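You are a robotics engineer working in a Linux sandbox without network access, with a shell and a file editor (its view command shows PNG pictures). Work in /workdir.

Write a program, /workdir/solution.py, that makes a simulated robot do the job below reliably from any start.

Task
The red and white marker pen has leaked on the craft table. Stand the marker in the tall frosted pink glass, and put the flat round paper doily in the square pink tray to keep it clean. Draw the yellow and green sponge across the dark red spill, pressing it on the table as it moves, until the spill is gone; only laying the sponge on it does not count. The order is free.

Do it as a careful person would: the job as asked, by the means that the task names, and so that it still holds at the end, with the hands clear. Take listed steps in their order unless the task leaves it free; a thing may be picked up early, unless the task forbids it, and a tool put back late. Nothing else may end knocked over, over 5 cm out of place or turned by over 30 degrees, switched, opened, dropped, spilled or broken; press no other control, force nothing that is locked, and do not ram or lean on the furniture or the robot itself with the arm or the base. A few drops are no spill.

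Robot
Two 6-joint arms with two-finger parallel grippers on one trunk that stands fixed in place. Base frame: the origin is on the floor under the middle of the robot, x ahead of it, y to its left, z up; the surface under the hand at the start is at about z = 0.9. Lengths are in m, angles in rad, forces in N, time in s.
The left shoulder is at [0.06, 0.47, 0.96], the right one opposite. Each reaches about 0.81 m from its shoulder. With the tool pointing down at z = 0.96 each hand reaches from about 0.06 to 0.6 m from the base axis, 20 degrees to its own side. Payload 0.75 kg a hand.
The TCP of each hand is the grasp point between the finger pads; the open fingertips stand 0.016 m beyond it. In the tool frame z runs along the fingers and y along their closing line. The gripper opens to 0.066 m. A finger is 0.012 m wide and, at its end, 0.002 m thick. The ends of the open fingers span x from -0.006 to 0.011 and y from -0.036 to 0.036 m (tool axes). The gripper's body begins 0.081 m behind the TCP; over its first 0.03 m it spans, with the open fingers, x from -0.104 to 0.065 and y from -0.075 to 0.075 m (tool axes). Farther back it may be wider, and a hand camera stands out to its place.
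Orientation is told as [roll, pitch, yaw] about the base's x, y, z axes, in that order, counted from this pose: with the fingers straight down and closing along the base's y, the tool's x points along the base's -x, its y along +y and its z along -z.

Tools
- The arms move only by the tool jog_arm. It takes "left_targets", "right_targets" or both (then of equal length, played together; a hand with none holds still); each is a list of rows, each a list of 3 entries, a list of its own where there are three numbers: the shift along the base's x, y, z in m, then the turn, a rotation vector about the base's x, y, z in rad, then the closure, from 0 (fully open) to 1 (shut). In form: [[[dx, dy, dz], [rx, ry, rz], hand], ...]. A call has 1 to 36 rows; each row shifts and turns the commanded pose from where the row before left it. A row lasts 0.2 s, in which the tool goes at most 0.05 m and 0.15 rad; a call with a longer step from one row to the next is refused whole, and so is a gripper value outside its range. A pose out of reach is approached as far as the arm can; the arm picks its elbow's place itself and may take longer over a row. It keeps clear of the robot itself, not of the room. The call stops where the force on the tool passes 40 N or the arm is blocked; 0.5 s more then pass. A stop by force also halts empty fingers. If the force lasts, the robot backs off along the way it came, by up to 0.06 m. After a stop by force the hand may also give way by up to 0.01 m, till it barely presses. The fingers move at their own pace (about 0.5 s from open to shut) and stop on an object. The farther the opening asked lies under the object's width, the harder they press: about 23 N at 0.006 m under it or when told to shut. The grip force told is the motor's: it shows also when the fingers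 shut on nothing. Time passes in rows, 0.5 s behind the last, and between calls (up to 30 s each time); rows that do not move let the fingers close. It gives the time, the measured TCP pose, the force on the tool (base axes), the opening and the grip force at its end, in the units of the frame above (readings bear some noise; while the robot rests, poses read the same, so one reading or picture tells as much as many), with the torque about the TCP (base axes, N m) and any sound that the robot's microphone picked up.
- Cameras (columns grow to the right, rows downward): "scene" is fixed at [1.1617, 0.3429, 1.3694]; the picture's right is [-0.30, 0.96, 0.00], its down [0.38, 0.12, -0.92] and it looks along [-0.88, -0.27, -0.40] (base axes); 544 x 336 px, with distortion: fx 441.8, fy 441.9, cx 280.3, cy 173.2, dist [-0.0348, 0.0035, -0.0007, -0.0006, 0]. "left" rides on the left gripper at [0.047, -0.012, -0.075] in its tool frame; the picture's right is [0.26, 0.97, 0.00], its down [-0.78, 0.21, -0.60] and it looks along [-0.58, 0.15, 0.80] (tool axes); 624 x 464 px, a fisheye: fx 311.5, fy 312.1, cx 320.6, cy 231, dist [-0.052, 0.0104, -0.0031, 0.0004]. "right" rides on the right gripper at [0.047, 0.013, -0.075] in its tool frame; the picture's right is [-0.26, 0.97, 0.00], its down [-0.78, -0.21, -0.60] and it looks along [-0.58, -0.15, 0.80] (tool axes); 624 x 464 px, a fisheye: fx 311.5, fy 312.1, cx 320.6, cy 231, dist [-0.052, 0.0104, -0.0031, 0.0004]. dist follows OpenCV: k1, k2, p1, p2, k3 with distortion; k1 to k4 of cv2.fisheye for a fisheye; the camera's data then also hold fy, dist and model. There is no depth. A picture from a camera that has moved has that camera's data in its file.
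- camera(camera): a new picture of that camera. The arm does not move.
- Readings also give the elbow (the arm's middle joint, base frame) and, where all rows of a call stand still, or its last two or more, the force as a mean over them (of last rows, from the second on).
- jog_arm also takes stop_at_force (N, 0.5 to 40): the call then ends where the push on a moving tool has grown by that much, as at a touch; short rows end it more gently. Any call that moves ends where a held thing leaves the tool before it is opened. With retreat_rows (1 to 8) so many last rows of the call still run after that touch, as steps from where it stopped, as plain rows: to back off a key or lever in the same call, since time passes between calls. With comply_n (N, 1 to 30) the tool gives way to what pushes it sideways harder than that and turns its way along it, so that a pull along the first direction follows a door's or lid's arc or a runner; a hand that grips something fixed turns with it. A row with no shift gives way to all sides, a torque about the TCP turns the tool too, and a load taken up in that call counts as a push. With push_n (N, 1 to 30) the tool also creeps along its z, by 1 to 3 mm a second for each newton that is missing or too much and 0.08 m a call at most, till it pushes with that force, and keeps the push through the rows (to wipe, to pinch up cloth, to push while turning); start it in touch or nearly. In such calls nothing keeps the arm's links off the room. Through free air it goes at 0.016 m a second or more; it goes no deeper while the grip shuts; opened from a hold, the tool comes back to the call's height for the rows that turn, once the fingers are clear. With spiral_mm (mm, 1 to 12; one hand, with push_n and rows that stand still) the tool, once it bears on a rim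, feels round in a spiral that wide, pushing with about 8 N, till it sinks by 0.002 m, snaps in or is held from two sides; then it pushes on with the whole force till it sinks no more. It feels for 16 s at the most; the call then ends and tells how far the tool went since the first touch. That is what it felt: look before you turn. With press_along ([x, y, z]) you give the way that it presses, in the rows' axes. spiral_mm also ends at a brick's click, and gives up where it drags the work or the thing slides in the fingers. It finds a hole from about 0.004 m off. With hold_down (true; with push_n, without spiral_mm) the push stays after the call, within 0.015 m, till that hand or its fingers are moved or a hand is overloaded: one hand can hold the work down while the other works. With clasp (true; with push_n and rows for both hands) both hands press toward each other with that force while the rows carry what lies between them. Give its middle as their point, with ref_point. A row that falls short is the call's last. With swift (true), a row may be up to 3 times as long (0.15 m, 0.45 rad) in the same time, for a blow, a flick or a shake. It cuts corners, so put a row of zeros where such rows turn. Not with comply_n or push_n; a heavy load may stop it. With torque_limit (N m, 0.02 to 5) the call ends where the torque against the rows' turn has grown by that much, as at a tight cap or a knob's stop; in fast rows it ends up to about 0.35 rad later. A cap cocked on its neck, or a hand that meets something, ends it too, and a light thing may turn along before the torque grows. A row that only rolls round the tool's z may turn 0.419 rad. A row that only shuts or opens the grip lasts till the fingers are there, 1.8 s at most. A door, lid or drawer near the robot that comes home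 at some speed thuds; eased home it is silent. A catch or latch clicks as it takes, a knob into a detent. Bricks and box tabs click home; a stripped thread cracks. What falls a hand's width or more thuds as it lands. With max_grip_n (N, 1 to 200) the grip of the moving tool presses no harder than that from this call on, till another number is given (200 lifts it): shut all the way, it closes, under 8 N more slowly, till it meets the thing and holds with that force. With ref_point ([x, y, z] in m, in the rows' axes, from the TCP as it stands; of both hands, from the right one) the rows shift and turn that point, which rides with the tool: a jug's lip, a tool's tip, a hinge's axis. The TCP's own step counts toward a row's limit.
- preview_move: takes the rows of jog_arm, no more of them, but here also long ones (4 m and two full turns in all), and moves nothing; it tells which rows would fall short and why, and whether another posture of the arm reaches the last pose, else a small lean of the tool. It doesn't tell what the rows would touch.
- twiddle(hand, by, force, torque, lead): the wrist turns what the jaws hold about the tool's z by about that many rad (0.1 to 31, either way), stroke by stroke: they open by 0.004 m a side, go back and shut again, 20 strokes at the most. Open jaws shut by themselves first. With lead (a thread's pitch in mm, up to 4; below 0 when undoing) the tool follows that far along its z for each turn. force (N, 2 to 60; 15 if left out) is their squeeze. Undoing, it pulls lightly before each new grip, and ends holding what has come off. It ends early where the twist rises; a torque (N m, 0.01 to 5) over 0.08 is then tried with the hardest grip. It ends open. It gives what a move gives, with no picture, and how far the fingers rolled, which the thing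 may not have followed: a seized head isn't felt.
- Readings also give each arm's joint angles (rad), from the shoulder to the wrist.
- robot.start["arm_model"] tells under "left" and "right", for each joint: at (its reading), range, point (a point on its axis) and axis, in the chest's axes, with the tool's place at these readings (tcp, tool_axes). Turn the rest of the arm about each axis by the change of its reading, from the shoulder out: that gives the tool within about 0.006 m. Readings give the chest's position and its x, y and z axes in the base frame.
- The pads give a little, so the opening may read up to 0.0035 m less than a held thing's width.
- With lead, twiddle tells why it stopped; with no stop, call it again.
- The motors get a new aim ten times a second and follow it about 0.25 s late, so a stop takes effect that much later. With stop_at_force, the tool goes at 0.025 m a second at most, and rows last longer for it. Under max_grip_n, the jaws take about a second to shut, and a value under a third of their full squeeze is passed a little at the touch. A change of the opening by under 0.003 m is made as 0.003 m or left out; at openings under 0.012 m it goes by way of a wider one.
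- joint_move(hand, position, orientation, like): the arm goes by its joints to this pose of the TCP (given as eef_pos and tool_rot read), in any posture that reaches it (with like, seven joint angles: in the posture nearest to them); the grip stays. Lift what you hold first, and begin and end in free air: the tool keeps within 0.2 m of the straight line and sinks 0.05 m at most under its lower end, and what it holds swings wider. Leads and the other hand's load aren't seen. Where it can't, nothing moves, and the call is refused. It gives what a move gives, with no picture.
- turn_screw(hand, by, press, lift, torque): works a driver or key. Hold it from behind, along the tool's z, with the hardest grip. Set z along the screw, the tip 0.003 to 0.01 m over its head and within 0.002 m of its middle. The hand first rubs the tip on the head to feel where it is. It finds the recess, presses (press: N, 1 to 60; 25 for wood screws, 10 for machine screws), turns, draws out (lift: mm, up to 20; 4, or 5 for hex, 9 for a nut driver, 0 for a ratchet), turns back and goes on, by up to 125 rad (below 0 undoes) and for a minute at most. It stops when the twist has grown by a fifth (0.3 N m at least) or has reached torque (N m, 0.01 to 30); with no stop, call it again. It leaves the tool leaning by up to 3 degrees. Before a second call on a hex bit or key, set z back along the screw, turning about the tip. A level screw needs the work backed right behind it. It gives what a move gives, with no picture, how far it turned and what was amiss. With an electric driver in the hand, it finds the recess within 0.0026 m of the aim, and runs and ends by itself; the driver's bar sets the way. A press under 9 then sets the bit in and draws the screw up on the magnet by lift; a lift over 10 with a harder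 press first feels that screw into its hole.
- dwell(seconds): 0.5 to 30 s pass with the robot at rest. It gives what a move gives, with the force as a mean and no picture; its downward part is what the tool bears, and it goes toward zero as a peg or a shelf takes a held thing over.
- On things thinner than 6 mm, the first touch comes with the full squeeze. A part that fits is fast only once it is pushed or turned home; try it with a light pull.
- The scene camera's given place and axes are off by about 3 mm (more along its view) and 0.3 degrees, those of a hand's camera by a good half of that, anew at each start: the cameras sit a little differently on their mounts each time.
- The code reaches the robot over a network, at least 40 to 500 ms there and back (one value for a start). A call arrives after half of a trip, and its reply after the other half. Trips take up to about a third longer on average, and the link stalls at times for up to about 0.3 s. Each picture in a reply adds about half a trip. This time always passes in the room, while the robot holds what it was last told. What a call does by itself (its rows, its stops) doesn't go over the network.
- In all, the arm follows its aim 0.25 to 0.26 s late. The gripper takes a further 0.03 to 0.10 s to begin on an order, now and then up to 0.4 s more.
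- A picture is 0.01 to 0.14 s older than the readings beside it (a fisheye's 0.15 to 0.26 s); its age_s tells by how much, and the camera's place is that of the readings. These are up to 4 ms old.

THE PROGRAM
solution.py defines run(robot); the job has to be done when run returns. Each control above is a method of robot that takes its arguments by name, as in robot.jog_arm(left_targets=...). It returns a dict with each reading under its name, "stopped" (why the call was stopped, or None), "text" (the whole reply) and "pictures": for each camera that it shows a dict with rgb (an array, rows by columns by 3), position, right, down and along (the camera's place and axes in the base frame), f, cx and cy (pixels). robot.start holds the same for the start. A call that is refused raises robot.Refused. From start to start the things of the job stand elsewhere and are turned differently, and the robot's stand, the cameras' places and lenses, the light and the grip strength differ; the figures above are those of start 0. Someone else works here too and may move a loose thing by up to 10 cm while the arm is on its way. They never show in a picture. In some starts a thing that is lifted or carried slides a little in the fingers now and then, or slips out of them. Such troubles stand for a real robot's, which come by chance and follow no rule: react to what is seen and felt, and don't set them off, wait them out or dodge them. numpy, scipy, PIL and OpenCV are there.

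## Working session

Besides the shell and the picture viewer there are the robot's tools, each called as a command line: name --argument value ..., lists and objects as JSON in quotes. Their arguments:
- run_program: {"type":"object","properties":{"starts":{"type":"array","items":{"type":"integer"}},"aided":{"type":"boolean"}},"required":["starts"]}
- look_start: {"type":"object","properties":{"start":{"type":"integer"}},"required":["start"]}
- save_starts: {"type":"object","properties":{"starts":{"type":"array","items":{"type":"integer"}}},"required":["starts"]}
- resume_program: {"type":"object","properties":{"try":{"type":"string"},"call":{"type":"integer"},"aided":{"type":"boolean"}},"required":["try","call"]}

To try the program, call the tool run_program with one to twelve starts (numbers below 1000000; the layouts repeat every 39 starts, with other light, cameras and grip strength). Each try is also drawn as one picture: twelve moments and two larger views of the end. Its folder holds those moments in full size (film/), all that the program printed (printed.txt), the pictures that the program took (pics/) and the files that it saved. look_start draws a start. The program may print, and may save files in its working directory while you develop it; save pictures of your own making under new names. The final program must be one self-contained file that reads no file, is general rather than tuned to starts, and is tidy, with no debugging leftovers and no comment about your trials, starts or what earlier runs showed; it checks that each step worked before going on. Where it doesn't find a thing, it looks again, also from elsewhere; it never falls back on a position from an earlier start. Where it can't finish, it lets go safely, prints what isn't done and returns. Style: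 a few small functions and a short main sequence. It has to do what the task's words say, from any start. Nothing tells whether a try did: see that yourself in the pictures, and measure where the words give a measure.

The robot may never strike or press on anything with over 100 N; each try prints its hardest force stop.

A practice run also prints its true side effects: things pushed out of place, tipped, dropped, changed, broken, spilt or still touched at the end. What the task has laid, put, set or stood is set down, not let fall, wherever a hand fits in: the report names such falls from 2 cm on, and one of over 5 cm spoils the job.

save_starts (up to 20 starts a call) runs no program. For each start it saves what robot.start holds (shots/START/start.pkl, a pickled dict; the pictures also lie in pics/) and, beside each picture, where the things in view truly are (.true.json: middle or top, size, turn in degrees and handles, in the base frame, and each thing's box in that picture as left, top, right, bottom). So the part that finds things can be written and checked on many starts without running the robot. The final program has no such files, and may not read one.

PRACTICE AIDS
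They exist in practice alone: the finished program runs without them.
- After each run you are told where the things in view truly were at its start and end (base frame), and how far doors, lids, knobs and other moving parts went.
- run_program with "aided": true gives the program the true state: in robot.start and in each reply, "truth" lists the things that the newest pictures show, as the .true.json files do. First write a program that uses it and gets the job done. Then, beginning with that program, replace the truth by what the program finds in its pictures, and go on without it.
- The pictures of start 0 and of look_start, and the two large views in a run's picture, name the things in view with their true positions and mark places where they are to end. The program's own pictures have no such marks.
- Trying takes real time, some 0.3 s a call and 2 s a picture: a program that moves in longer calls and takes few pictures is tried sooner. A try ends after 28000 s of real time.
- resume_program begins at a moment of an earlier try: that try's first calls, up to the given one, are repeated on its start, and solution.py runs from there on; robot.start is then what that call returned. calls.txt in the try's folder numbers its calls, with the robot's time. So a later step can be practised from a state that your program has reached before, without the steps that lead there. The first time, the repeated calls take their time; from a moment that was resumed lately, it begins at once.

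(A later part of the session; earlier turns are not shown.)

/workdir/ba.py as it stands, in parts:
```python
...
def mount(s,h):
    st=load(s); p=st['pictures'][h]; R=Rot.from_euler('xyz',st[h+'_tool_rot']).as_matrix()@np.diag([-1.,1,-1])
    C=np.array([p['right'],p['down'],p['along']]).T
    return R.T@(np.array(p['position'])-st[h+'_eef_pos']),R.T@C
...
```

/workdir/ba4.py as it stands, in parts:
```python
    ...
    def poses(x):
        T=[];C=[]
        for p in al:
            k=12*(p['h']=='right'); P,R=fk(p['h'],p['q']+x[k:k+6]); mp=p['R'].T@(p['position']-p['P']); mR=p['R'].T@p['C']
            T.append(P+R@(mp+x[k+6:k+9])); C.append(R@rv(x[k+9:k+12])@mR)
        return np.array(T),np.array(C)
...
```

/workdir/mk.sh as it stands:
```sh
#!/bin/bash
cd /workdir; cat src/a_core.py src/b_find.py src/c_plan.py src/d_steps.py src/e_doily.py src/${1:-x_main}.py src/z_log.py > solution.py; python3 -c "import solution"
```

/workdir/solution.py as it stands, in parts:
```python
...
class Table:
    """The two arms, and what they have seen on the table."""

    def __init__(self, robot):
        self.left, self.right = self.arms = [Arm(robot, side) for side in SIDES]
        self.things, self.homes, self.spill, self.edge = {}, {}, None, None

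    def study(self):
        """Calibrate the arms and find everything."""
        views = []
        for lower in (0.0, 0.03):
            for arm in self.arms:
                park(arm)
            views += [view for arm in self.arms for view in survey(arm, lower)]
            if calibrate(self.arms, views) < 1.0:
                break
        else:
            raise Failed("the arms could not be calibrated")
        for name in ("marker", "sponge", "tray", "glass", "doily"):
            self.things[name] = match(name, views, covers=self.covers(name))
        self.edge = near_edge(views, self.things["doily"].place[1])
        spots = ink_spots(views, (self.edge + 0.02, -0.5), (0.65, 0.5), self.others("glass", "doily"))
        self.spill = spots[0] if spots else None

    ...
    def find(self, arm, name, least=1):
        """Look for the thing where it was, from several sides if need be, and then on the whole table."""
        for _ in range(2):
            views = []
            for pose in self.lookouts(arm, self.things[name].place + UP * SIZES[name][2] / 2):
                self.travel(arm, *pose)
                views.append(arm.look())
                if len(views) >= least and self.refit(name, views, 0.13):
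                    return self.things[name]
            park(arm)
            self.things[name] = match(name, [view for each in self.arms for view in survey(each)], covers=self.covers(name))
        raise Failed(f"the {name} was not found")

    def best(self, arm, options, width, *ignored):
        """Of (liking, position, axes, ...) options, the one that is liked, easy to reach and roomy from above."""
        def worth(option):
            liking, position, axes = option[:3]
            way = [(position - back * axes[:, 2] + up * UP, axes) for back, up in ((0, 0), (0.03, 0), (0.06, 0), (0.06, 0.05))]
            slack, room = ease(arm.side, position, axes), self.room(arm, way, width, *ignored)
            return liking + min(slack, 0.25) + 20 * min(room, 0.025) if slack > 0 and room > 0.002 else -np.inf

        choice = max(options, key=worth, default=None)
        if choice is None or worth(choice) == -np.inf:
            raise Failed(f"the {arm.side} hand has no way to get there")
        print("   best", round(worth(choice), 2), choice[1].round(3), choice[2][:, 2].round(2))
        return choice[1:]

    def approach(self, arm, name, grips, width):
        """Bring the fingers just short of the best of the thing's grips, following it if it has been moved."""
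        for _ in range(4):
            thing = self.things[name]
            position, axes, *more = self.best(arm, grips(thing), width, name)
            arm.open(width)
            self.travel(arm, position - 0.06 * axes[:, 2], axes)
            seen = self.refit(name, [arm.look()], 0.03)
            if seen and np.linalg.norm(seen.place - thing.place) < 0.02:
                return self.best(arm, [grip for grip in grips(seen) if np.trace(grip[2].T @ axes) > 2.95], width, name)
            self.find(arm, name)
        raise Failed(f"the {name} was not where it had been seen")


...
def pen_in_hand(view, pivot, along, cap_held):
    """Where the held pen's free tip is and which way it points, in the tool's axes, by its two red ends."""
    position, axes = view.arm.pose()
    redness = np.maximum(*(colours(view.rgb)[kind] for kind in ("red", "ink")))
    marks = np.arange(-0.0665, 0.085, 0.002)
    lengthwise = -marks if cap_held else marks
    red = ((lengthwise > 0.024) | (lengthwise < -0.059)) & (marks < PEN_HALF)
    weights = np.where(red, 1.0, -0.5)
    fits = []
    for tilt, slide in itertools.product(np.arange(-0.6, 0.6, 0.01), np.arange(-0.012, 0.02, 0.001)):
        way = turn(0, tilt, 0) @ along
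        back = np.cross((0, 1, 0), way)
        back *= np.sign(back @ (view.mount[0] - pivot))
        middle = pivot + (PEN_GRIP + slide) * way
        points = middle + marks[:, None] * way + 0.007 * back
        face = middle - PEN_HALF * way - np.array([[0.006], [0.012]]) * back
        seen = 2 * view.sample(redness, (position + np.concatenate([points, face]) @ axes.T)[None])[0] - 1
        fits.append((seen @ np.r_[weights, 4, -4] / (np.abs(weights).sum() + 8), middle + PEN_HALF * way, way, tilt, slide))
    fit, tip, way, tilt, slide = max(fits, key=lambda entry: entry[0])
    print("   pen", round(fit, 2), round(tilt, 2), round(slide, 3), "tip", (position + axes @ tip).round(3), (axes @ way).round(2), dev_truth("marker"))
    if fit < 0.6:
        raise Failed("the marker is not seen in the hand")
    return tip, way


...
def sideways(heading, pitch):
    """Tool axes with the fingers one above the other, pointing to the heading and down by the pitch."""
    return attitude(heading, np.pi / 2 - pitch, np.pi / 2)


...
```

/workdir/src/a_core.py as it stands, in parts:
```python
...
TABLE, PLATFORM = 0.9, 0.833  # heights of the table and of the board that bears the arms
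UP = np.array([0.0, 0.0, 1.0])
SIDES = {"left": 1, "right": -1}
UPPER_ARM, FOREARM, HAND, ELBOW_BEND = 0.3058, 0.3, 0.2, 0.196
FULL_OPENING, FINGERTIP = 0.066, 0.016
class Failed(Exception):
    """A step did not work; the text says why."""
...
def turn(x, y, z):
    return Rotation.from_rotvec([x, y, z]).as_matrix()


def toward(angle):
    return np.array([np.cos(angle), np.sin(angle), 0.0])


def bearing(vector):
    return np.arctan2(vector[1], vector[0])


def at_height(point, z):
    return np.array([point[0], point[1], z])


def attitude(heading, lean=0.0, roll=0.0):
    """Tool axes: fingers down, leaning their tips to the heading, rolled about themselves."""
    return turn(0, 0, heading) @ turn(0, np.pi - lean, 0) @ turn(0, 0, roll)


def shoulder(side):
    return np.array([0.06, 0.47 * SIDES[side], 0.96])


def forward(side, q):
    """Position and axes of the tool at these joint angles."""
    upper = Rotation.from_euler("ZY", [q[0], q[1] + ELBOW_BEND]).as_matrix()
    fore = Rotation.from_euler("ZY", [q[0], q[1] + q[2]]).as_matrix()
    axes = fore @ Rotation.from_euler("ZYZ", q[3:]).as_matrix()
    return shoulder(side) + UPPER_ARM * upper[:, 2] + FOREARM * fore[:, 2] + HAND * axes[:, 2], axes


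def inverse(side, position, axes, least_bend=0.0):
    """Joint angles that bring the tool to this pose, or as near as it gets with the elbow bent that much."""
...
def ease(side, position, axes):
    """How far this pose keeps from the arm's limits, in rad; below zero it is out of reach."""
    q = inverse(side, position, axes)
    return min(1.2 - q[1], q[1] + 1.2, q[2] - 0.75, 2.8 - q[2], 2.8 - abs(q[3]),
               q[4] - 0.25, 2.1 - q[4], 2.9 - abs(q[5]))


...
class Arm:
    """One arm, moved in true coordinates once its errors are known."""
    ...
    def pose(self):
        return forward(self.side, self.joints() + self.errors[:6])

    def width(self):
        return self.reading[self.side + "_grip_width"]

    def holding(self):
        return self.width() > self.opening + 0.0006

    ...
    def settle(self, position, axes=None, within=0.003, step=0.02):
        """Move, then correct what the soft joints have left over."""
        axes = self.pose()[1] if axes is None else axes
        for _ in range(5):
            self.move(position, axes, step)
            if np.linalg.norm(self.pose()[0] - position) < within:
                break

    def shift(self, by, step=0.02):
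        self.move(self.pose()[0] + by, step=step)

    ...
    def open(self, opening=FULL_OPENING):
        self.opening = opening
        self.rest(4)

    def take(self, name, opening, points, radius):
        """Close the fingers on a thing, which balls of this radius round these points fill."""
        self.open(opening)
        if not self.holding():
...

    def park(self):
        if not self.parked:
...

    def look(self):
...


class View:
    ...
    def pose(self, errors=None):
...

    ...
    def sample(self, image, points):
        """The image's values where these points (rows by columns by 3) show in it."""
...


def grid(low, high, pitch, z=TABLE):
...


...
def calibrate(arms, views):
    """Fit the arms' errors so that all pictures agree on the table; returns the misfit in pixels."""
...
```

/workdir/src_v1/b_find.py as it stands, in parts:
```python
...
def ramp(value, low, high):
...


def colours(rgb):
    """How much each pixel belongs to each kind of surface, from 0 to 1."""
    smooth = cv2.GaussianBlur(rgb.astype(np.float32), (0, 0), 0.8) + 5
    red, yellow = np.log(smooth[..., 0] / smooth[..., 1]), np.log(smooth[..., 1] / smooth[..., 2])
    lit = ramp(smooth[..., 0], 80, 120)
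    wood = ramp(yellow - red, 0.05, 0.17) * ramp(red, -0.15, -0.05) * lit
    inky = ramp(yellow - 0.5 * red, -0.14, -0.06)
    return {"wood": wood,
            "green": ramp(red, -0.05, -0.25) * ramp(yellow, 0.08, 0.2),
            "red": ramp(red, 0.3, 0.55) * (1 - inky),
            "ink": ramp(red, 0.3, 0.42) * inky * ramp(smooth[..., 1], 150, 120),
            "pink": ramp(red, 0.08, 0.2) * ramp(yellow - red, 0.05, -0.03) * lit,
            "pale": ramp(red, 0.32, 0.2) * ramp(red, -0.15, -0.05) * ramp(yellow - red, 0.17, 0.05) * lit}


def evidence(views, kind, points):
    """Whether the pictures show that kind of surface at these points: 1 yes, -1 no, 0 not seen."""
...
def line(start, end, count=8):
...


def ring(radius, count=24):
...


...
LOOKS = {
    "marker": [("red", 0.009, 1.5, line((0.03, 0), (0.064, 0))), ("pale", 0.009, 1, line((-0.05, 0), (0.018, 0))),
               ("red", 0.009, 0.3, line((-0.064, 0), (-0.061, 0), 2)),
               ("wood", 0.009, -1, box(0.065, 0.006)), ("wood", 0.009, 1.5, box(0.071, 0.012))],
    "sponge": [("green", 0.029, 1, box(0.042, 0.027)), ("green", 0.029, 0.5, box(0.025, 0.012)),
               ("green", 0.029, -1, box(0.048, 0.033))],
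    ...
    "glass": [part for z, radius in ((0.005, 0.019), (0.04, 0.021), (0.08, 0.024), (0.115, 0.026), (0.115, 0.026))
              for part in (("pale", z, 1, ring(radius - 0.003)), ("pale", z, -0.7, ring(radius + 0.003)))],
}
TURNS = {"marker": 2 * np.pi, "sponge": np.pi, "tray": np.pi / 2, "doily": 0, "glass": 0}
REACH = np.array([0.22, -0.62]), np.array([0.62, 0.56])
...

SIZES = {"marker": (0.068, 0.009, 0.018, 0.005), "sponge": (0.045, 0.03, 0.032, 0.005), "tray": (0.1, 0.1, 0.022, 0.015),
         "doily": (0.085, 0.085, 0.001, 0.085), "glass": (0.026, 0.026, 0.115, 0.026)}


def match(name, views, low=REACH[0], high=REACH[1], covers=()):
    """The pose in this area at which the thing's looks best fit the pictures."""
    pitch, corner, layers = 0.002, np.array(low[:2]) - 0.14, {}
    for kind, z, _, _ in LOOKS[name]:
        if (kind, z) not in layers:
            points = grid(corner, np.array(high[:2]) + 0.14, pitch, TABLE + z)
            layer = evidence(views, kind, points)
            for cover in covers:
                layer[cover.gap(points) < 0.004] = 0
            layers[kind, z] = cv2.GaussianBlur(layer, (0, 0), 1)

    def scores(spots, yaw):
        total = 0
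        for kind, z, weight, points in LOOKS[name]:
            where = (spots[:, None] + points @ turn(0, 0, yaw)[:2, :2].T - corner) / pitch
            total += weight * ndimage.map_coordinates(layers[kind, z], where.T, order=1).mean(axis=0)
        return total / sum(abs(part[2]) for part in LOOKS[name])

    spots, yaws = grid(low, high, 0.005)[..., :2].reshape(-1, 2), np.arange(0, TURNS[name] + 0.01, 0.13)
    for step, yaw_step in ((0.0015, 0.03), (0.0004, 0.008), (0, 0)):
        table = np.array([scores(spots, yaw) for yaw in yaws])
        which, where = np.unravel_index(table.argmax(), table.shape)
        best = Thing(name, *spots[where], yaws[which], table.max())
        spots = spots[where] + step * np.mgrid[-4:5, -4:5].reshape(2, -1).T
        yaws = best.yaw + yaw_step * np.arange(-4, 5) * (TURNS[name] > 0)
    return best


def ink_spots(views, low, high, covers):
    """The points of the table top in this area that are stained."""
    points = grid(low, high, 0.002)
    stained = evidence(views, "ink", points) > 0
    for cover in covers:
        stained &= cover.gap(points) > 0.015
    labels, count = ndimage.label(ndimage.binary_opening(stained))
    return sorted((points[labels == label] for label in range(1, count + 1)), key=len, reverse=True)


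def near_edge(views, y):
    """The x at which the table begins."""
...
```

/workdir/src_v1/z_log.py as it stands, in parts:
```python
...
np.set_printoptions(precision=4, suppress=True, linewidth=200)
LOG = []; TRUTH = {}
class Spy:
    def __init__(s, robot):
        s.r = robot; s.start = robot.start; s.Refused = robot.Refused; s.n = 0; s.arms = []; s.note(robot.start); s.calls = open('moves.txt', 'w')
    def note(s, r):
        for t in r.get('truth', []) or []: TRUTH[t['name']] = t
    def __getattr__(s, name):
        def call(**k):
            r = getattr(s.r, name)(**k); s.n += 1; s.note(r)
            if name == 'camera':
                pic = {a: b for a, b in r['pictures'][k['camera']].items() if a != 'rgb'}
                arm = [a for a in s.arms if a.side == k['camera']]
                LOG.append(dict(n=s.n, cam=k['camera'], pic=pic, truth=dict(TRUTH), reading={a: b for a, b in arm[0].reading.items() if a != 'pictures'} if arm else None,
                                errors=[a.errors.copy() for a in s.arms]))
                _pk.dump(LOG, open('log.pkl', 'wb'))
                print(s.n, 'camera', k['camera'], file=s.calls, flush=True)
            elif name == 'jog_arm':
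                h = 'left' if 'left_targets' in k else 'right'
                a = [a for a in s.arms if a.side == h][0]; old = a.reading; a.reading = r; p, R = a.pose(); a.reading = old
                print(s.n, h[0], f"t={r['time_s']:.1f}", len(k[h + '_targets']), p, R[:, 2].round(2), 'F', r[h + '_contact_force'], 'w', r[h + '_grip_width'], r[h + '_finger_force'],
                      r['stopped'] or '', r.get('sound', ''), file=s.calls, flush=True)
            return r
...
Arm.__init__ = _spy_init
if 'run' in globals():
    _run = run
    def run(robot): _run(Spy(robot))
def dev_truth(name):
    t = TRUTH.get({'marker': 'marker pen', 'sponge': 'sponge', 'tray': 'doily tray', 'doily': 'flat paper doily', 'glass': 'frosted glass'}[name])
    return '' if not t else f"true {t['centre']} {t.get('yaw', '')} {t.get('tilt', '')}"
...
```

```bash
cd /workdir; python3 - <<'E'
s=open('src/b_find.py').read()
s=s.replace('''    inky = ramp(yellow - 0.5 * red, -0.14, -0.06)
''','''    inky = ramp(yellow - 0.5 * red, -0.14, -0.06)
''')
a=s.index("TURNS = {"); b=s.index("def ink_spots(")
s=s[:a]+'''SIZES = {"marker": (0.068, 0.009, 0.018, 0.005), "sponge": (0.045, 0.03, 0.032, 0.005),
         "tray": (0.1, 0.1, 0.022, 0.015), "doily": (0.085, 0.085, 0.001, 0.085),
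         "glass": (0.026, 0.026, 0.115, 0.026), "standing marker": (0.015, 0.015, 0.142, 0.015)}
SYMMETRY = {"marker": 2 * np.pi, "sponge": np.pi, "tray": np.pi / 2}
WORKSPACE = np.array([0.2, -0.62]), np.array([0.66, 0.56])


class Thing:
    """A thing's pose; fit is the share of its looks that was found, agreement that share of what was in view."""

    def __init__(self, name, place, yaw=0.0, fit=1.0, agreement=1.0):
        self.name, self.place, self.yaw, self.fit, self.agreement = name, at_height(place, TABLE), yaw, fit, agreement

    def local(self, points):
        return (np.asarray(points) - self.place) @ turn(0, 0, self.yaw)

    def gap(self, points):
        """The distance of points from this thing, taken as an upright box with round corners."""
        half_length, half_width, height, corner = SIZES[self.name]
        local = self.local(points)
        beyond = np.abs(local[..., :2]) - (half_length - corner, half_width - corner)
        aside = np.linalg.norm(np.maximum(beyond, 0), axis=-1) + np.minimum(beyond.max(axis=-1), 0) - corner
        above = local[..., 2] - height
        return np.where(above > 0, np.hypot(np.maximum(aside, 0), above), aside)

    def footprint(self):
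        points = grid(self.place - 0.14, self.place + 0.14, 0.005).reshape(-1, 3)
        return points[self.gap(points) < 0]

    def is_near(self, other, distance, angle):
        return np.linalg.norm(self.place - other.place) < distance and abs(self.yaw - other.yaw) < angle


def match(name, views, low, high, covers=(), yaw=0.0, any_yaw=True):
    """The pose in this area, turned as little as may be from this yaw, at which a thing's looks best fit."""
    pitch, corner, layers = 0.002, np.array(low[:2]) - 0.14, {}
    for kind, z in {part[:2] for part in LOOKS[name]}:
        points = grid(corner, np.array(high[:2]) + 0.14, pitch, TABLE + z)
        layers[kind, z] = evidence(views, kind, points)
        for cover in covers:
            layers[kind, z][cover.gap(points) < 0.004] = 0
    parts = [(cv2.GaussianBlur(layers[kind, z], (0, 0), 1), weight, points) for kind, z, weight, points in LOOKS[name]]
    seen = [(np.abs(layers[kind, z]), abs(weight), points) for kind, z, weight, points in LOOKS[name]]

    def scores(parts, spots, yaw):
        total = 0
        for layer, weight, points in parts:
            where = (spots[:, None] + points @ turn(0, 0, yaw)[:2, :2].T - corner) / pitch
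            total += weight * ndimage.map_coordinates(layer, where.T, order=1).mean(axis=0)
        return total / sum(abs(weight) for _, weight, _ in parts)

    sweep = SYMMETRY.get(name, 0) * any_yaw
    spots = grid(low, np.array(high) + 0.001, 0.005)[..., :2].reshape(-1, 2)
    yaws = yaw + np.arange(-sweep / 2, sweep / 2 + 0.01, 0.13)
    for step, yaw_step in ((0.0015, 0.03), (0.0004, 0.008), (0, 0)):
        fits = np.array([scores(parts, spots, yaw) for yaw in yaws])
        which, where = np.unravel_index(fits.argmax(), fits.shape)
        spot, yaw = spots[where], yaws[which]
        spots = spot + step * np.mgrid[-4:5, -4:5].reshape(2, -1).T
        yaws = yaw + yaw_step * np.arange(-4, 5) * (name in SYMMETRY)
    return Thing(name, spot, yaw, fits.max(), fits.max() / max(scores(seen, spot[None], yaw)[0], 0.15))


'''+s[b:]
s=s.replace('''              for part in (("pale", z, 1, ring(radius - 0.003)), ("pale", z, -0.7, ring(radius + 0.003)))],
}''','''              for part in (("pale", z, 1, ring(radius - 0.003)), ("pale", z, -0.7, ring(radius + 0.003)))],
    "standing marker": [("red", 0.138, 1, ring(0.004))],
}''')
open('src/b_find.py','w').write(s)
E
cat > src/c_plan.py <<'E'


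# ---------------------------------------------------------------- getting about

SURE = {"marker": 0.5, "sponge": 0.5, "tray": 0.45, "doily": 0.3, "glass": 0.25}
COVERS = {"doily": ("tray", "sponge"), "glass": ("tray",)}

# A pose for the hand, the offset that it comes from, and how well it suits.
Option = namedtuple("Option", "position axes offset liking")


def bulk(arm, position, axes, load=()):
    """Balls (middles, radii) that fill the hand, its load and the forearm at this pose; the fingers come first."""
    hand = [(0.002, sign * (arm.width() / 2 + y), z, radius) for y, z, radius in
            ((0.002, 0.01, 0.008), (0.012, -0.025, 0.016), (0.02, -0.06, 0.024)) for sign in (-1, 1)]
    hand += [(0, -0.055, -0.096, 0.022), (0, 0.055, -0.096, 0.022), (0.042, 0, -0.096, 0.028), (-0.08, 0, -0.1, 0.028),
             (-0.03, 0, -0.105, 0.032), (0, 0, -0.15, 0.045), (0, 0, -HAND, 0.045), *load]
    hand, q = np.array(hand), inverse(arm.side, position, axes)
    elbow = shoulder(arm.side) + UPPER_ARM * turn(0, 0, q[0]) @ turn(0, q[1] + ELBOW_BEND, 0) @ UP
    forearm = np.linspace(position - HAND * axes[:, 2], elbow, 5)
    return np.concatenate([position + hand[:, :3] @ axes.T, forearm]), np.r_[hand[:, 3], [0.04] * 5]


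def carried(position, axes, thing, goal):
    """Where a hand that grips the thing at this pose is when the thing has come to the goal."""
    spin = turn(0, 0, goal.yaw - thing.yaw)
    return goal.place + spin @ (position - thing.place), spin @ axes


class Table:
    """The two arms, and what they have seen on the table."""

    def __init__(self, robot):
        self.left, self.right = self.arms = [Arm(robot, side) for side in SIDES]
        self.things, self.homes, self.spill, self.edge = {}, {}, None, None

    def survey(self, lower=0.0):
        for arm in self.arms:
            arm.park()
        return [view for arm in self.arms if not arm.held for view in survey(arm, lower)]

    def study(self):
        """Calibrate the arms and find everything."""
        views = self.survey()
        if calibrate(self.arms, views) > 1:
            views += self.survey(0.02)
            if calibrate(self.arms, views) > 1:
                raise Failed("the arms could not be calibrated")
        for name in ("marker", "sponge", "tray", "glass", "doily"):
            self.things[name] = match(name, views, *WORKSPACE, self.covers(name))
        self.edge = near_edge(views, self.things["doily"].place[1])
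        spots = ink_spots(views, (self.edge + 0.02, -0.5), (0.65, 0.5), self.others("glass", "doily"))
        if not spots:
            raise Failed("the spill was not found")
        self.spill = spots[0]

    def covers(self, name):
        return [self.things[other] for other in COVERS.get(name, ())]

    def others(self, *names):
        return [thing for name, thing in self.things.items() if name not in names]

    def room(self, arm, poses, ignored=None, load=()):
        """The least gap that the arm leaves to the table and the things on it at these poses."""
        middles, radii = (np.array(part) for part in zip(*(bulk(arm, *pose, load) for pose in poses)))
        gaps = [np.min(thing.gap(middles) - radii) for thing in self.others("doily", arm.held, ignored)]
        ground = np.where(middles[..., 0] + radii > self.edge, TABLE, PLATFORM)
        return min(*gaps, np.min((middles[..., 2] - radii - ground)[:, 6:]))

    def travel(self, arm, position, axes, lowest=1.08):
        """With the other arm out of the way, go up, across as low as there is room for, and down to a pose."""
        (self.left if arm is self.right else self.right).park()
        start, first = arm.pose()
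        turns = np.linspace(inverse(arm.side, start, first), inverse(arm.side, position, axes), 15)
        for z in np.arange(lowest, 1.25, 0.02):
            ends = [at_height(end, max(end[2], z)) for end in (start, position)]
            way = [(spot, forward(arm.side, q)[1]) for spot, q in zip(np.linspace(*ends, 15), turns)]
            if self.room(arm, way, load=arm.load) > 0.025:
                break
        if ends[0][2] > start[2] + 0.005:
            arm.move(ends[0] + 0.015 * UP, first)
        arm.move(ends[1], axes)
        if ends[1][2] > position[2]:
            arm.move(position, axes)

    def looks(self, arm, point):
        """Pictures that show this point past the fingers, each from another side."""
        radial = bearing(point - shoulder(arm.side))
        for aside, least in ((0.0, -0.2), (0.8, 0.1), (-0.8, 0.1)):
            for lean, distance in itertools.product(np.arange(least, 0.8, 0.1), (0.3, 0.27, 0.33)):
                axes = attitude(radial + aside, lean)
                position = point - axes @ (0.047 - 0.2 * distance, 0, distance - 0.075)
                if ease(arm.side, position, axes) > 0.1 and position[2] > 1.08:
                    self.travel(arm, position, axes)
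                    yield arm.look()
                    break

    def refit(self, name, views, reach):
        """Find the thing in these pictures near its last place; tells whether it shows there."""
        last = self.things[name]
        thing = match(name, views, last.place - reach, last.place + reach, self.covers(name), last.yaw)
        dev("fit", thing, len(views))
        if thing.fit > SURE[name]:
            self.things[name] = thing
        return thing.fit > SURE[name]

    def find(self, arm, name, least=1):
        """Look for the thing where it was, from several sides if need be, and then on the whole table."""
        for again in (False, True):
            if again:
                self.things[name] = match(name, self.survey(), *WORKSPACE, self.covers(name), self.things[name].yaw)
            views = []
            for view in self.looks(arm, self.things[name].place + UP * SIZES[name][2] / 2):
                views.append(view)
                if len(views) >= least and self.refit(name, views, 0.13):
                    return self.things[name]
        raise Failed(f"the {name} was not found")

    def confirm(self, name, view):
        """Whether a close look shows the thing, or the part of it that is in view, where it was."""
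        last = self.things[name]
        if self.refit(name, [view], 0.03):
            return self.things[name].is_near(last, 0.02, 0.15)
        part = match(name, [view], last.place, last.place, self.covers(name), last.yaw, any_yaw=False)
        dev("part", part, 1)
        return part.agreement > 0.45

    def best(self, arm, options, ignored=None):
        """The option that suits, is easy to reach and leaves room on the way in."""
        def worth(option):
            position, axes, offset, liking = option
            slack = min(ease(arm.side, position, axes), ease(arm.side, position + offset, axes))
            way = [(position + step, axes) for step in (0 * offset, offset / 2, offset, offset + 0.05 * UP)]
            room = self.room(arm, way, ignored) if slack > 0 else 0
            return liking + min(slack, 0.25) + 20 * min(room, 0.025) if room > 0.002 else -np.inf

        choice = max(options, key=worth, default=None)
        if choice is None or worth(choice) == -np.inf:
            raise Failed(f"the {arm.side} hand has no way to get there")
        dev("best", round(worth(choice), 2), choice.position, choice.axes[:, 2].round(2))
        return choice

    def approach(self, arm, name, options):
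        """Stop short of the best of the thing's options, following it if it has been moved; returns that pose."""
        for _ in range(4):
            thing = self.things[name]
            position, axes, offset, _ = self.best(arm, options(thing), name)
            self.travel(arm, position + offset, axes)
            if self.confirm(name, arm.look()):
                return carried(position, axes, thing, self.things[name])
            self.find(arm, name)
        raise Failed(f"the {name} was not where it had been seen")

    def let_go(self, arm, opening=FULL_OPENING):
        """Open the fingers, and note where the thing they held has got to."""
        if arm.held:
            (start, first), (position, axes), thing = arm.source, arm.pose(), self.things[arm.held]
            spin = axes @ first.T
            turned = bearing(thing.local(thing.place + spin @ toward(thing.yaw)))
            self.things[arm.held] = Thing(arm.held, position + spin @ (thing.place - start), thing.yaw + turned)
        arm.held, arm.load = None, []
        arm.open(opening)

    def clear_hands(self):
        """Put back whatever a hand still holds, and take the arms away."""
        for arm in self.arms:
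            if arm.held and arm.holding():
                self.travel(arm, arm.source[0] + 0.03 * UP, arm.source[1], lowest=0.96)
                arm.settle(*arm.source, within=0.005, step=0.01)
            if not arm.parked:
                self.let_go(arm, min(arm.width() + 0.025, FULL_OPENING))
                if arm.pose()[0][2] < 1.06:
                    arm.shift(-0.06 * arm.pose()[1][:, 2])
                arm.open()
                arm.park()
E
cat > src/d_steps.py <<'E'


# ---------------------------------------------------------------- the marker

PEN_HALF, PEN_GRIP = 0.0675, 0.054  # from the pen's middle to its ends, and to where it is gripped
GLASS_TOP, GLASS_FLOOR = TABLE + 0.115, TABLE + 0.009

# A held pen in the tool's axes: its free end, and the way from the fingers to that end.
Pen = namedtuple("Pen", "tip way")


def marker_grips(marker):
    """Grips on either end, leaning toward the other one."""
    for end, lean in itertools.product((0, 1), (0.15, 0.25, 0.35, 0.45, 0.55, 0.7, 0.85)):
        axes = attitude(marker.yaw + end * np.pi, lean)
        position = marker.place - PEN_GRIP * toward(marker.yaw + end * np.pi) - axes @ (0.003, 0, FINGERTIP - 0.008)
        position[2] = TABLE + 0.003 - (axes @ (0.011, 0, FINGERTIP))[2]
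        yield Option(position, axes, -0.06 * axes[:, 2], -0.05 * end - 0.4 * abs(lean - 0.45))


def pick_marker(table, arm):
    table.find(arm, "marker")
    arm.open(0.045)
    position, axes = table.approach(arm, "marker", marker_grips)
    arm.settle(position - 0.02 * axes[:, 2], axes, within=0.004)
    arm.settle(position, axes, step=0.01)
    marker = table.things["marker"]
    arm.take("marker", 0, marker.place + 0.009 * UP + line(-0.06, 0.06, 11)[:, None] * toward(marker.yaw), 0.012)
    arm.shift(0.06 * UP)


def pen_in_hand(table, arm):
    """See by its two red ends how the pen sits in the fingers, in which it may have swung or slid."""
    view, marker, (start, first), (position, axes) = arm.look(), table.things["marker"], arm.source, arm.pose()
    capward = -np.sign(marker.local(start)[0])
    along = first.T @ (capward * toward(marker.yaw)) * (1, 0, 1)
    pivot = first.T @ (marker.place + 0.009 * UP - start) * (1, 0, 1) - PEN_GRIP * along
    redness = np.maximum(*(colours(view.rgb)[kind] for kind in ("red", "ink")))
    marks = np.arange(-0.0665, 0.085, 0.002)
    red = ((capward * marks > 0.024) | (capward * marks < -0.059)) & (marks < PEN_HALF)
    weights = np.r_[np.where(red, 1.0, -0.5), 4, -4]
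    fits = []
    for tilt, slide in itertools.product(np.arange(-0.6, 1.3, 0.01), np.arange(-0.014, 0.02, 0.001)):
        way = turn(0, tilt, 0) @ along
        facing = np.cross((0, 1, 0), way)
        facing *= np.sign(facing @ (view.mount[0] - pivot))
        middle = pivot + (PEN_GRIP + slide) * way
        points = np.concatenate([middle + marks[:, None] * way + 0.007 * facing,
                                 middle - PEN_HALF * way - np.outer((0.006, 0.012), facing)])
        seen = 2 * view.sample(redness, (position + points @ axes.T)[None])[0] - 1
        fits.append((seen @ weights / np.abs(weights).sum(), Pen(middle + PEN_HALF * way, way), tilt, slide))
    fit, pen, tilt, slide = max(fits, key=lambda entry: entry[0])
    dev("pen", round(fit, 2), round(tilt, 2), round(slide, 3), "mid", position + axes @ (pen.tip - PEN_HALF * pen.way), (axes @ pen.way).round(2), dev_truth("marker"))
    if fit < 0.6:
        raise Failed("the marker is not seen in the hand")
    arm.load = [(*(pen.tip - back * pen.way), 0.012) for back in line(0.007, 0.128, 11)]
    return pen


def upright(heading, pen):
    """Tool axes at which the held pen points straight down."""
    return attitude(heading, np.arctan2(pen.way[2], -pen.way[0]) - np.pi / 2)


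def insertions(glass, pen):
    """Poses with the pen in the glass; on the way in, the glass shows in the gap between the fingers."""
    for heading in np.arange(0, 2 * np.pi, 0.2):
        axes = upright(heading, pen)
        position = at_height(glass.place, GLASS_FLOOR + 0.006) - axes @ pen.tip
        offset = 0.125 * UP + 0.04 * axes[:, 1] - 0.04 * toward(heading)
        yield Option(position, axes, offset, min(ease("right", position + offset, axes), 0.4))


def hang_over_glass(table, arm):
    """Bring the held pen upright over the glass; returns the pose at which it is in."""
    pen = pen_in_hand(table, arm)
    _, axes = table.approach(arm, "glass", lambda glass: insertions(glass, pen))
    heading, mouth = bearing(np.cross(axes[:, 1], UP)), at_height(table.things["glass"].place, GLASS_TOP + 0.015)
    for _ in range(4):
        aimed, axes = pen, upright(heading, pen)
        if ease(arm.side, mouth - axes @ pen.tip, axes) < -0.05:
            break
        arm.settle(mouth - axes @ pen.tip, axes, within=0.002)
        pen = pen_in_hand(table, arm)
        if np.linalg.norm(pen.tip - aimed.tip) < 0.004:
            return at_height(mouth, GLASS_FLOOR + 0.006) - axes @ pen.tip, axes
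        arm.shift(0.03 * UP)
    raise Failed("the marker does not hold still in the fingers")


def marker_stands(table, arm):
    """Whether the marker's red end shows just above the glass, from two sides."""
    place = table.things["glass"].place
    views = list(itertools.islice(table.looks(arm, place + 0.08 * UP), 2))
    top = match("standing marker", views, place - 0.015, place + 0.015)
    dev("top", top, len(views))
    if top.fit > 0.4:
        table.things["marker"] = top
    return top.fit > 0.4


def stand_marker(table):
    arm = table.right
    if table.things["glass"].gap(table.things["marker"].place) < 0.06 and marker_stands(table, arm):
        return
    table.find(arm, "glass", least=2)
    pick_marker(table, arm)
    position, axes = hang_over_glass(table, arm)
    position[2] = max(position[2], GLASS_TOP + 0.018)
    arm.settle(position + 0.06 * UP, axes, within=0.004)
    arm.settle(position, axes, within=0.004)
    table.let_go(arm, 0.04)
    arm.shift(-0.05 * axes[:, 2] + 0.03 * UP)
    arm.shift(0.06 * UP)
    arm.open()
    if not marker_stands(table, arm):
        raise Failed("the marker does not stand in the glass")


# ---------------------------------------------------------------- the sponge

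LEANS = (0.15, 0.3, 0.45, 0.6, 0.75)


def wiping_arm(table):
    return table.left if table.spill[:, 1].mean() > 0.02 else table.right


def pick_sponge(table, arm, goal, leans=LEANS):
    """Take the sponge across its width, with a grip in which it can be set down at the goal (or where it was)."""
    def grips(sponge):
        for end, lean in itertools.product((0, 1), leans):
            axes = attitude(sponge.yaw + end * np.pi, lean)
            position = sponge.place + 0.022 * UP - axes @ (0.003, 0, FINGERTIP - 0.009)
            if ease(arm.side, *carried(position, axes, sponge, goal or sponge)) > 0:
                yield Option(position, axes, -0.06 * axes[:, 2], -0.1 * lean)

    table.find(arm, "sponge")
    position, axes = table.approach(arm, "sponge", grips)
    arm.settle(position + 0.03 * UP, axes, within=0.0015)
    arm.settle(position, axes, step=0.01)
    sponge = table.things["sponge"]
    table.homes.setdefault("sponge", sponge)
    arm.take("sponge", 0.042, sponge.place + 0.025 * UP + line(-0.025, 0.025, 3)[:, None] * toward(sponge.yaw), 0.028)


def set_sponge(table, arm, goal):
    position, axes = carried(*arm.source, table.things["sponge"], goal)
    table.travel(arm, position + 0.03 * UP, axes, lowest=0.96)
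    arm.settle(position + 0.015 * UP, axes, within=0.004)
    arm.settle(position, axes, step=0.01)
    table.let_go(arm)
    arm.shift(0.07 * UP)


def move_sponge(table, goal):
    arm = wiping_arm(table)
    pick_sponge(table, arm, goal)
    set_sponge(table, arm, goal)
    if not table.find(arm, "sponge").is_near(goal, 0.025, 0.3):
        raise Failed("the sponge did not stay where it was set")


def stroke(table, arm, far, near):
    """Draw the held sponge, pressed on the table, from one point to the other."""
    (start, first), sponge = arm.source, table.things["sponge"]
    turns = bearing(far - shoulder(arm.side)) - bearing(np.cross(first[:, 1], UP)) + line(-0.75, 0.75, 7)
    options = [Option(*carried(start, first, sponge, Thing("sponge", near, sponge.yaw + by)), far - near,
                      -0.1 * abs(by - turns.mean())) for by in turns]
    end, axes, offset, _ = table.best(arm, options)
    table.travel(arm, end + offset + 0.025 * UP, axes, lowest=0.96)
    for position in np.linspace(end + offset, end, int(np.linalg.norm(offset) / 0.03) + 2):
        arm.move(position - 0.007 * UP, axes, step=0.012)
    arm.shift(0.05 * UP)


def stains(table, arm):
    """The points round the spill's place that show ink from two sides."""
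    low, high = table.spill.min(axis=0), table.spill.max(axis=0)
    views = list(itertools.islice(table.looks(arm, (low + high) / 2), 2))
    spots = ink_spots(views, low - 0.05, high + 0.05, table.others("glass", "doily"))
    dev("stains", [(len(s), s.mean(axis=0)[:2].round(3).tolist()) for s in spots])
    return np.concatenate([np.zeros((0, 3)), *spots])


def wipe(table, arm, ink):
    low, high = ink.min(axis=0), ink.max(axis=0)
    middle, half = (low + high) / 2, np.maximum((high - low) / 2, (0.04, 0.015, 0))
    farthest = middle + (half[0], -SIDES[arm.side] * half[1], 0.03)
    heading = bearing(farthest - shoulder(arm.side))
    leans = [lean for lean in LEANS if ease(arm.side, farthest, attitude(heading, lean)) > 0.15]
    pick_sponge(table, arm, table.homes.get("sponge"), leans)
    for y in np.linspace(0.015 - half[1], half[1] - 0.015, int(half[1] / 0.016) + 1):
        stroke(table, arm, middle + (half[0] - 0.005, y, 0), middle + (-half[0], y, 0))
    set_sponge(table, arm, table.homes["sponge"])


def wipe_spill(table):
    arm = wiping_arm(table)
    ink = stains(table, arm)
    if len(ink):
        wipe(table, arm, ink)
        if len(stains(table, arm)):
            raise Failed("some of the spill is left")


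def return_sponge(table):
    home = table.homes.get("sponge")
    if home and not table.find(wiping_arm(table), "sponge").is_near(home, 0.025, 0.3):
        move_sponge(table, home)
E
cat > src/e_doily.py <<'E'


# ---------------------------------------------------------------- the tray

def tray_grips(tray, doily, goal):
    """Pinches on a wall, best on the doily's side, which can be kept up until the tray has reached the goal."""
    for side, along, lean in itertools.product(range(4), (-1, 1), (0.0, 0.15, 0.3, 0.45)):
        out = tray.yaw + side * np.pi / 2
        axes = attitude(out + along * np.pi / 2, lean)
        position = tray.place + 0.096 * toward(out) + 0.008 * UP - axes @ (0.011, 0, FINGERTIP)
        if ease("left", *carried(position, axes, tray, goal)) > 0:
            facing = toward(out) @ toward(bearing(doily.place - tray.place))
            yield Option(position, axes, 0.07 * UP, min(facing, 0.6) - 0.2 * lean)


def move_tray(table, goal):
    """Lift the tray by a wall, so that it does not drag the doily along, and set it down at the goal."""
    arm = table.left
    arm.open(0.035)
    position, axes = table.approach(arm, "tray", lambda tray: tray_grips(tray, table.things["doily"], goal))
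    arm.settle(position + 0.025 * UP, axes, within=0.004)
    arm.settle(position, axes, step=0.01)
    table.homes.setdefault("tray", table.things["tray"])
    arm.take("tray", 0, [position], 0.0)
    end, end_axes = carried(position, axes, table.things["tray"], goal)
    arm.settle(position + 0.014 * UP, axes, within=0.004, step=0.01)
    arm.move(end + 0.014 * UP, end_axes, step=0.015)
    arm.settle(end, end_axes, within=0.004, step=0.01)
    table.let_go(arm, 0.03)
    arm.shift(0.07 * UP)
    arm.open()
    if not table.find(arm, "tray").is_near(goal, 0.025, 0.3):
        raise Failed("the tray did not stay where it was set")


def return_tray(table):
    home = table.homes.get("tray")
    if home and not table.find(table.left, "tray").is_near(home, 0.025, 0.3):
        move_tray(table, home)


# ---------------------------------------------------------------- the doily

DOILY_RADIUS = SIZES["doily"][0]
INSIDE_EDGE = 0.042  # how far from the table's edge the doily's middle is to lie for the pinch


def sideways(heading, pitch):
    """Tool axes with the fingers one above the other, pointing to the heading and down by the pitch."""
    return attitude(heading, np.pi / 2 - pitch, np.pi / 2)


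def edge_pinches(place, edge):
    """Pinches on the part of a doily at this place that hangs over the table's edge."""
    for heading in line(-0.5, 0.5, 11):
        axes = sideways(heading, 0.25)
        tips = place - toward(heading) * (place[0] - edge + 0.012 + 0.01 * abs(heading)) / np.cos(heading)
        position, offset = tips - FINGERTIP * axes[:, 2], -0.055 * toward(heading)
        if min(ease("left", position + step, axes) for step in (offset, 0.1 * UP)) > 0.1:
            yield Option(position, axes, offset, -0.3 * abs(heading))


def doily_route(table):
    """Points on a way from the doily to the table's edge: one that needs little cleared away, and is short."""
    doily, home = table.things["doily"], table.homes.get("tray", table.things["tray"])

    def worth(way):
        gaps = {name: thing.gap(way).min() - DOILY_RADIUS for name, thing in table.things.items()}
        return (min(gaps["glass"], gaps["marker"], 0.03), min(home.gap(way[-1]) - DOILY_RADIUS, 0.015),
                int(gaps["sponge"] > 0.012) + int(gaps["tray"] > 0.012), -np.linalg.norm(way[-1] - way[0]))

    ends = [np.array([table.edge + INSIDE_EDGE, y, TABLE]) for y in np.arange(-0.15, 0.3, 0.01)]
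    return max((np.linspace(doily.place, end, 12) for end in ends if any(edge_pinches(end, table.edge))), key=worth)


def aside(table, name, route):
    """The nearest free place for this thing that is off the doily's way; None if it is off it already."""
    thing = table.things[name]
    if thing.gap(route).min() > DOILY_RADIUS + 0.004:
        return None
    side = np.sign(thing.place[1] - route[np.argmin(thing.gap(route)), 1])
    for distance, angle in itertools.product(np.arange(0.02, 0.25, 0.01), (1.57, 1.3, 1.8, 1.0)):
        goal = Thing(name, thing.place + distance * toward(side * angle), thing.yaw)
        if (goal.gap(route).min() > DOILY_RADIUS + 0.015 and goal.gap(table.spill).min() > 0.01
                and goal.place[0] > table.edge + SIZES[name][1]
                and all(other.gap(goal.footprint()).min() > 0.015 for other in table.others(name, "doily"))):
            return goal
    raise Failed(f"there is no free place for the {name}")


def doily_presses(doily, goal):
    """Poses with the fingertips on the doily's middle, from which they can slide it to the goal."""
    radial = bearing((doily.place + goal) / 2 - shoulder("left"))
    for askew, lean in itertools.product((0, -0.5, 0.5), (0.0, 0.15, 0.3, 0.45, 0.6)):
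        axes = attitude(radial + askew, lean)
        position = doily.place - axes @ (0.011, 0, FINGERTIP)
        if ease("left", position + goal - doily.place, axes) > 0.1:
            yield Option(position, axes, -0.06 * axes[:, 2], -0.3 * lean - 0.1 * abs(askew))


def slide_doily(table, goal):
    arm, planned = table.left, table.things["doily"]
    position, axes = table.approach(arm, "doily", lambda doily: doily_presses(doily, goal))
    doily = table.things["doily"]
    if doily.is_near(planned, 0.02, 1):
        arm.open(0)
        arm.settle(position + 0.006 * UP, axes)
        arm.shift(-0.017 * UP, step=0.005)
        for _ in range(2):
            arm.shift(at_height(position + goal - doily.place - arm.pose()[0], 0), step=0.012)
        arm.shift(0.07 * UP)
        arm.open()
        table.things["doily"] = Thing("doily", goal)


def doily_to_edge(table):
    """Clear a way and slide the doily along it, until it hangs over the table's edge."""
    for _ in range(6):
        doily = table.find(table.left, "doily")
        if doily.place[0] < table.edge + INSIDE_EDGE + 0.012 and any(edge_pinches(doily.place, table.edge)):
            return
        table.find(table.left, "tray")
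        route = doily_route(table)
        dev("route", route[-1])
        for name, move in (("sponge", move_sponge), ("tray", move_tray)):
            goal = aside(table, name, route)
            if goal:
                move(table, goal)
                break
        else:
            slide_doily(table, route[-1])
    raise Failed("the doily could not be slid to the table's edge")


def pick_doily(table, arm):
    """Pinch the overhanging doily; returns how far its middle lies beyond the fingertips."""
    doily = table.find(arm, "doily")
    arm.open(0.045)
    position, axes, offset, _ = table.best(arm, edge_pinches(doily.place, table.edge))
    table.travel(arm, position + offset + 0.05 * UP, axes)
    arm.settle(position + offset, axes, within=0.004)
    arm.settle(position, axes, step=0.012)
    ahead = np.linalg.norm((doily.place - position - FINGERTIP * axes[:, 2])[:2])
    disc = np.concatenate([ring(radius, count) for radius, count in ((0.08, 40), (0.055, 20), (0.03, 10))])
    arm.take("doily", 0, position + (FINGERTIP + ahead) * axes[:, 2] + disc @ axes[:, ::2].T, 0.007)
    arm.shift(0.07 * UP - 0.3 * offset)
    return ahead


def layings(tray, ahead):
    """Poses at which the held doily slopes down onto the middle of the tray."""
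    for askew in np.arange(0.15, 2.2, 0.15):
        heading = bearing(tray.place - shoulder("left")) + askew
        axes = sideways(heading, 0.7)
        position = tray.place - ahead * toward(heading) + 0.022 * UP - FINGERTIP * axes[:, 2]
        yield Option(position, axes, 0.13 * UP, -0.1 * abs(askew - 1.1))


def lay_doily(table, arm, ahead):
    position, axes = table.approach(arm, "tray", lambda tray: layings(tray, ahead))
    arm.settle(position + 0.07 * UP, axes, within=0.005)
    arm.settle(position, axes, step=0.01)
    if not arm.holding():
        raise Failed("the doily has slipped out of the fingers")
    table.let_go(arm, 0.02)
    arm.shift(-0.045 * toward(bearing(axes[:, 2])) + 0.025 * UP, step=0.008)
    arm.shift(0.08 * UP)
    arm.open()


def doily_in_tray(table):
    tray = table.find(table.left, "tray", least=2)
    dev("doily", dev_doily())
    return True


def put_doily(table):
    doily_to_edge(table)
    return_tray(table)
    lay_doily(table, table.left, pick_doily(table, table.left))
    if not doily_in_tray(table):
        raise Failed("the doily does not lie in the tray")
E
cat > src/x_main.py <<'E'


# ---------------------------------------------------------------- the job

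def attempt(table, step, what, tries=4):
    """Do a step, clearing the hands and trying again when it fails; tells whether it is done."""
    for _ in range(tries):
        try:
            step(table)
            return True
        except (Failed, table.left.robot.Refused) as trouble:
            print(f"Could not {what}: {trouble}")
        for _ in range(3):
            try:
                table.clear_hands()
                break
            except (Failed, table.left.robot.Refused) as trouble:
                print(f"Could not clear the hands: {trouble}")
    print(f"NOT DONE: {what}")
    return False


def run(robot):
    table = Table(robot)
    if attempt(table, Table.study, "find the things on the table", tries=2):
        attempt(table, stand_marker, "stand the marker in the glass")
        attempt(table, put_doily, "put the doily in the tray")
        attempt(table, wipe_spill, "wipe up the spill")
        attempt(table, return_sponge, "put the sponge back")
        attempt(table, Table.clear_hands, "take the hands away")
E
python3 - <<'E'
s=open('/workdir/src/z_log.py').read()
a=s.index("def dev_truth(")
s=s[:a]+'''_NAMES = {'marker': 'marker pen', 'standing marker': 'marker pen', 'sponge': 'sponge', 'tray': 'doily tray', 'doily': 'flat paper doily', 'glass': 'frosted glass'}
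def dev_truth(name):
    t = TRUTH.get(_NAMES.get(name))
    return '' if not t else f"true {t['centre']} {t.get('yaw', '')} {t.get('tilt', '')}"
def dev_doily():
    d, t = TRUTH.get('flat paper doily'), TRUTH.get('doily tray')
    return '' if not d else f"{(np.array(d['centre']) - [*t['centre'][:2], 0.9]).round(3)} top {d['top_z']} open {d['lies_open']} z {[c[2] for c in d['own_corners']]}"
def dev(what, *a):
    if a and isinstance(a[0], Thing):
        t = a[0]; a = (t.name, *a[1:], f"fit {t.fit:.2f} agr {t.agreement:.2f}", t.place[:2].round(3), f"{np.degrees(t.yaw):.0f}", dev_truth(t.name))
    print('   #', what, *a, file=SPY[0].calls if SPY else None, flush=True)
'''
s=s.replace("LOG = []; TRUTH = {}","LOG = []; TRUTH = {}; SPY = []")
s=s.replace("s.note(robot.start); s.calls = open('moves.txt', 'w')","s.calls = open('moves.txt', 'w'); s.note(robot.start); SPY.append(s)")
s=s.replace('''        for t in r.get('truth', []) or []: TRUTH[t['name']] = t
''','''        for t in r.get('truth', []) or []:
            o = TRUTH.get(t['name'])
            if o and 'centre' in t and np.linalg.norm(np.subtract(o['centre'], t['centre'])) > 0.008 and not any(_NAMES.get(a.held) == t['name'] for a in s.arms):
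                print('   # MOVED', t['name'], o['centre'], t['centre'], o.get('yaw', ''), t.get('yaw', ''), file=s.calls)
            TRUTH[t['name']] = t
''')
s=s.replace("errors=[a.errors.copy() for a in s.arms]))","errors=[a.errors.copy() for a in s.arms], load=list(arm[0].load) if arm else [], things={k: (t.name, t.place.copy(), t.yaw) for k, t in TABLES[0].things.items()}))")
s=s.replace("if 'run' in globals():","""TABLES = []
_tinit = Table.__init__
def _spy_tinit(self, robot): _tinit(self, robot); TABLES.append(self)
Table.__init__ = _spy_tinit
if 'run' in globals():""")
open('/workdir/src/z_log.py','w').write(s)
E
./mk.sh
```

```text
(no output)
```

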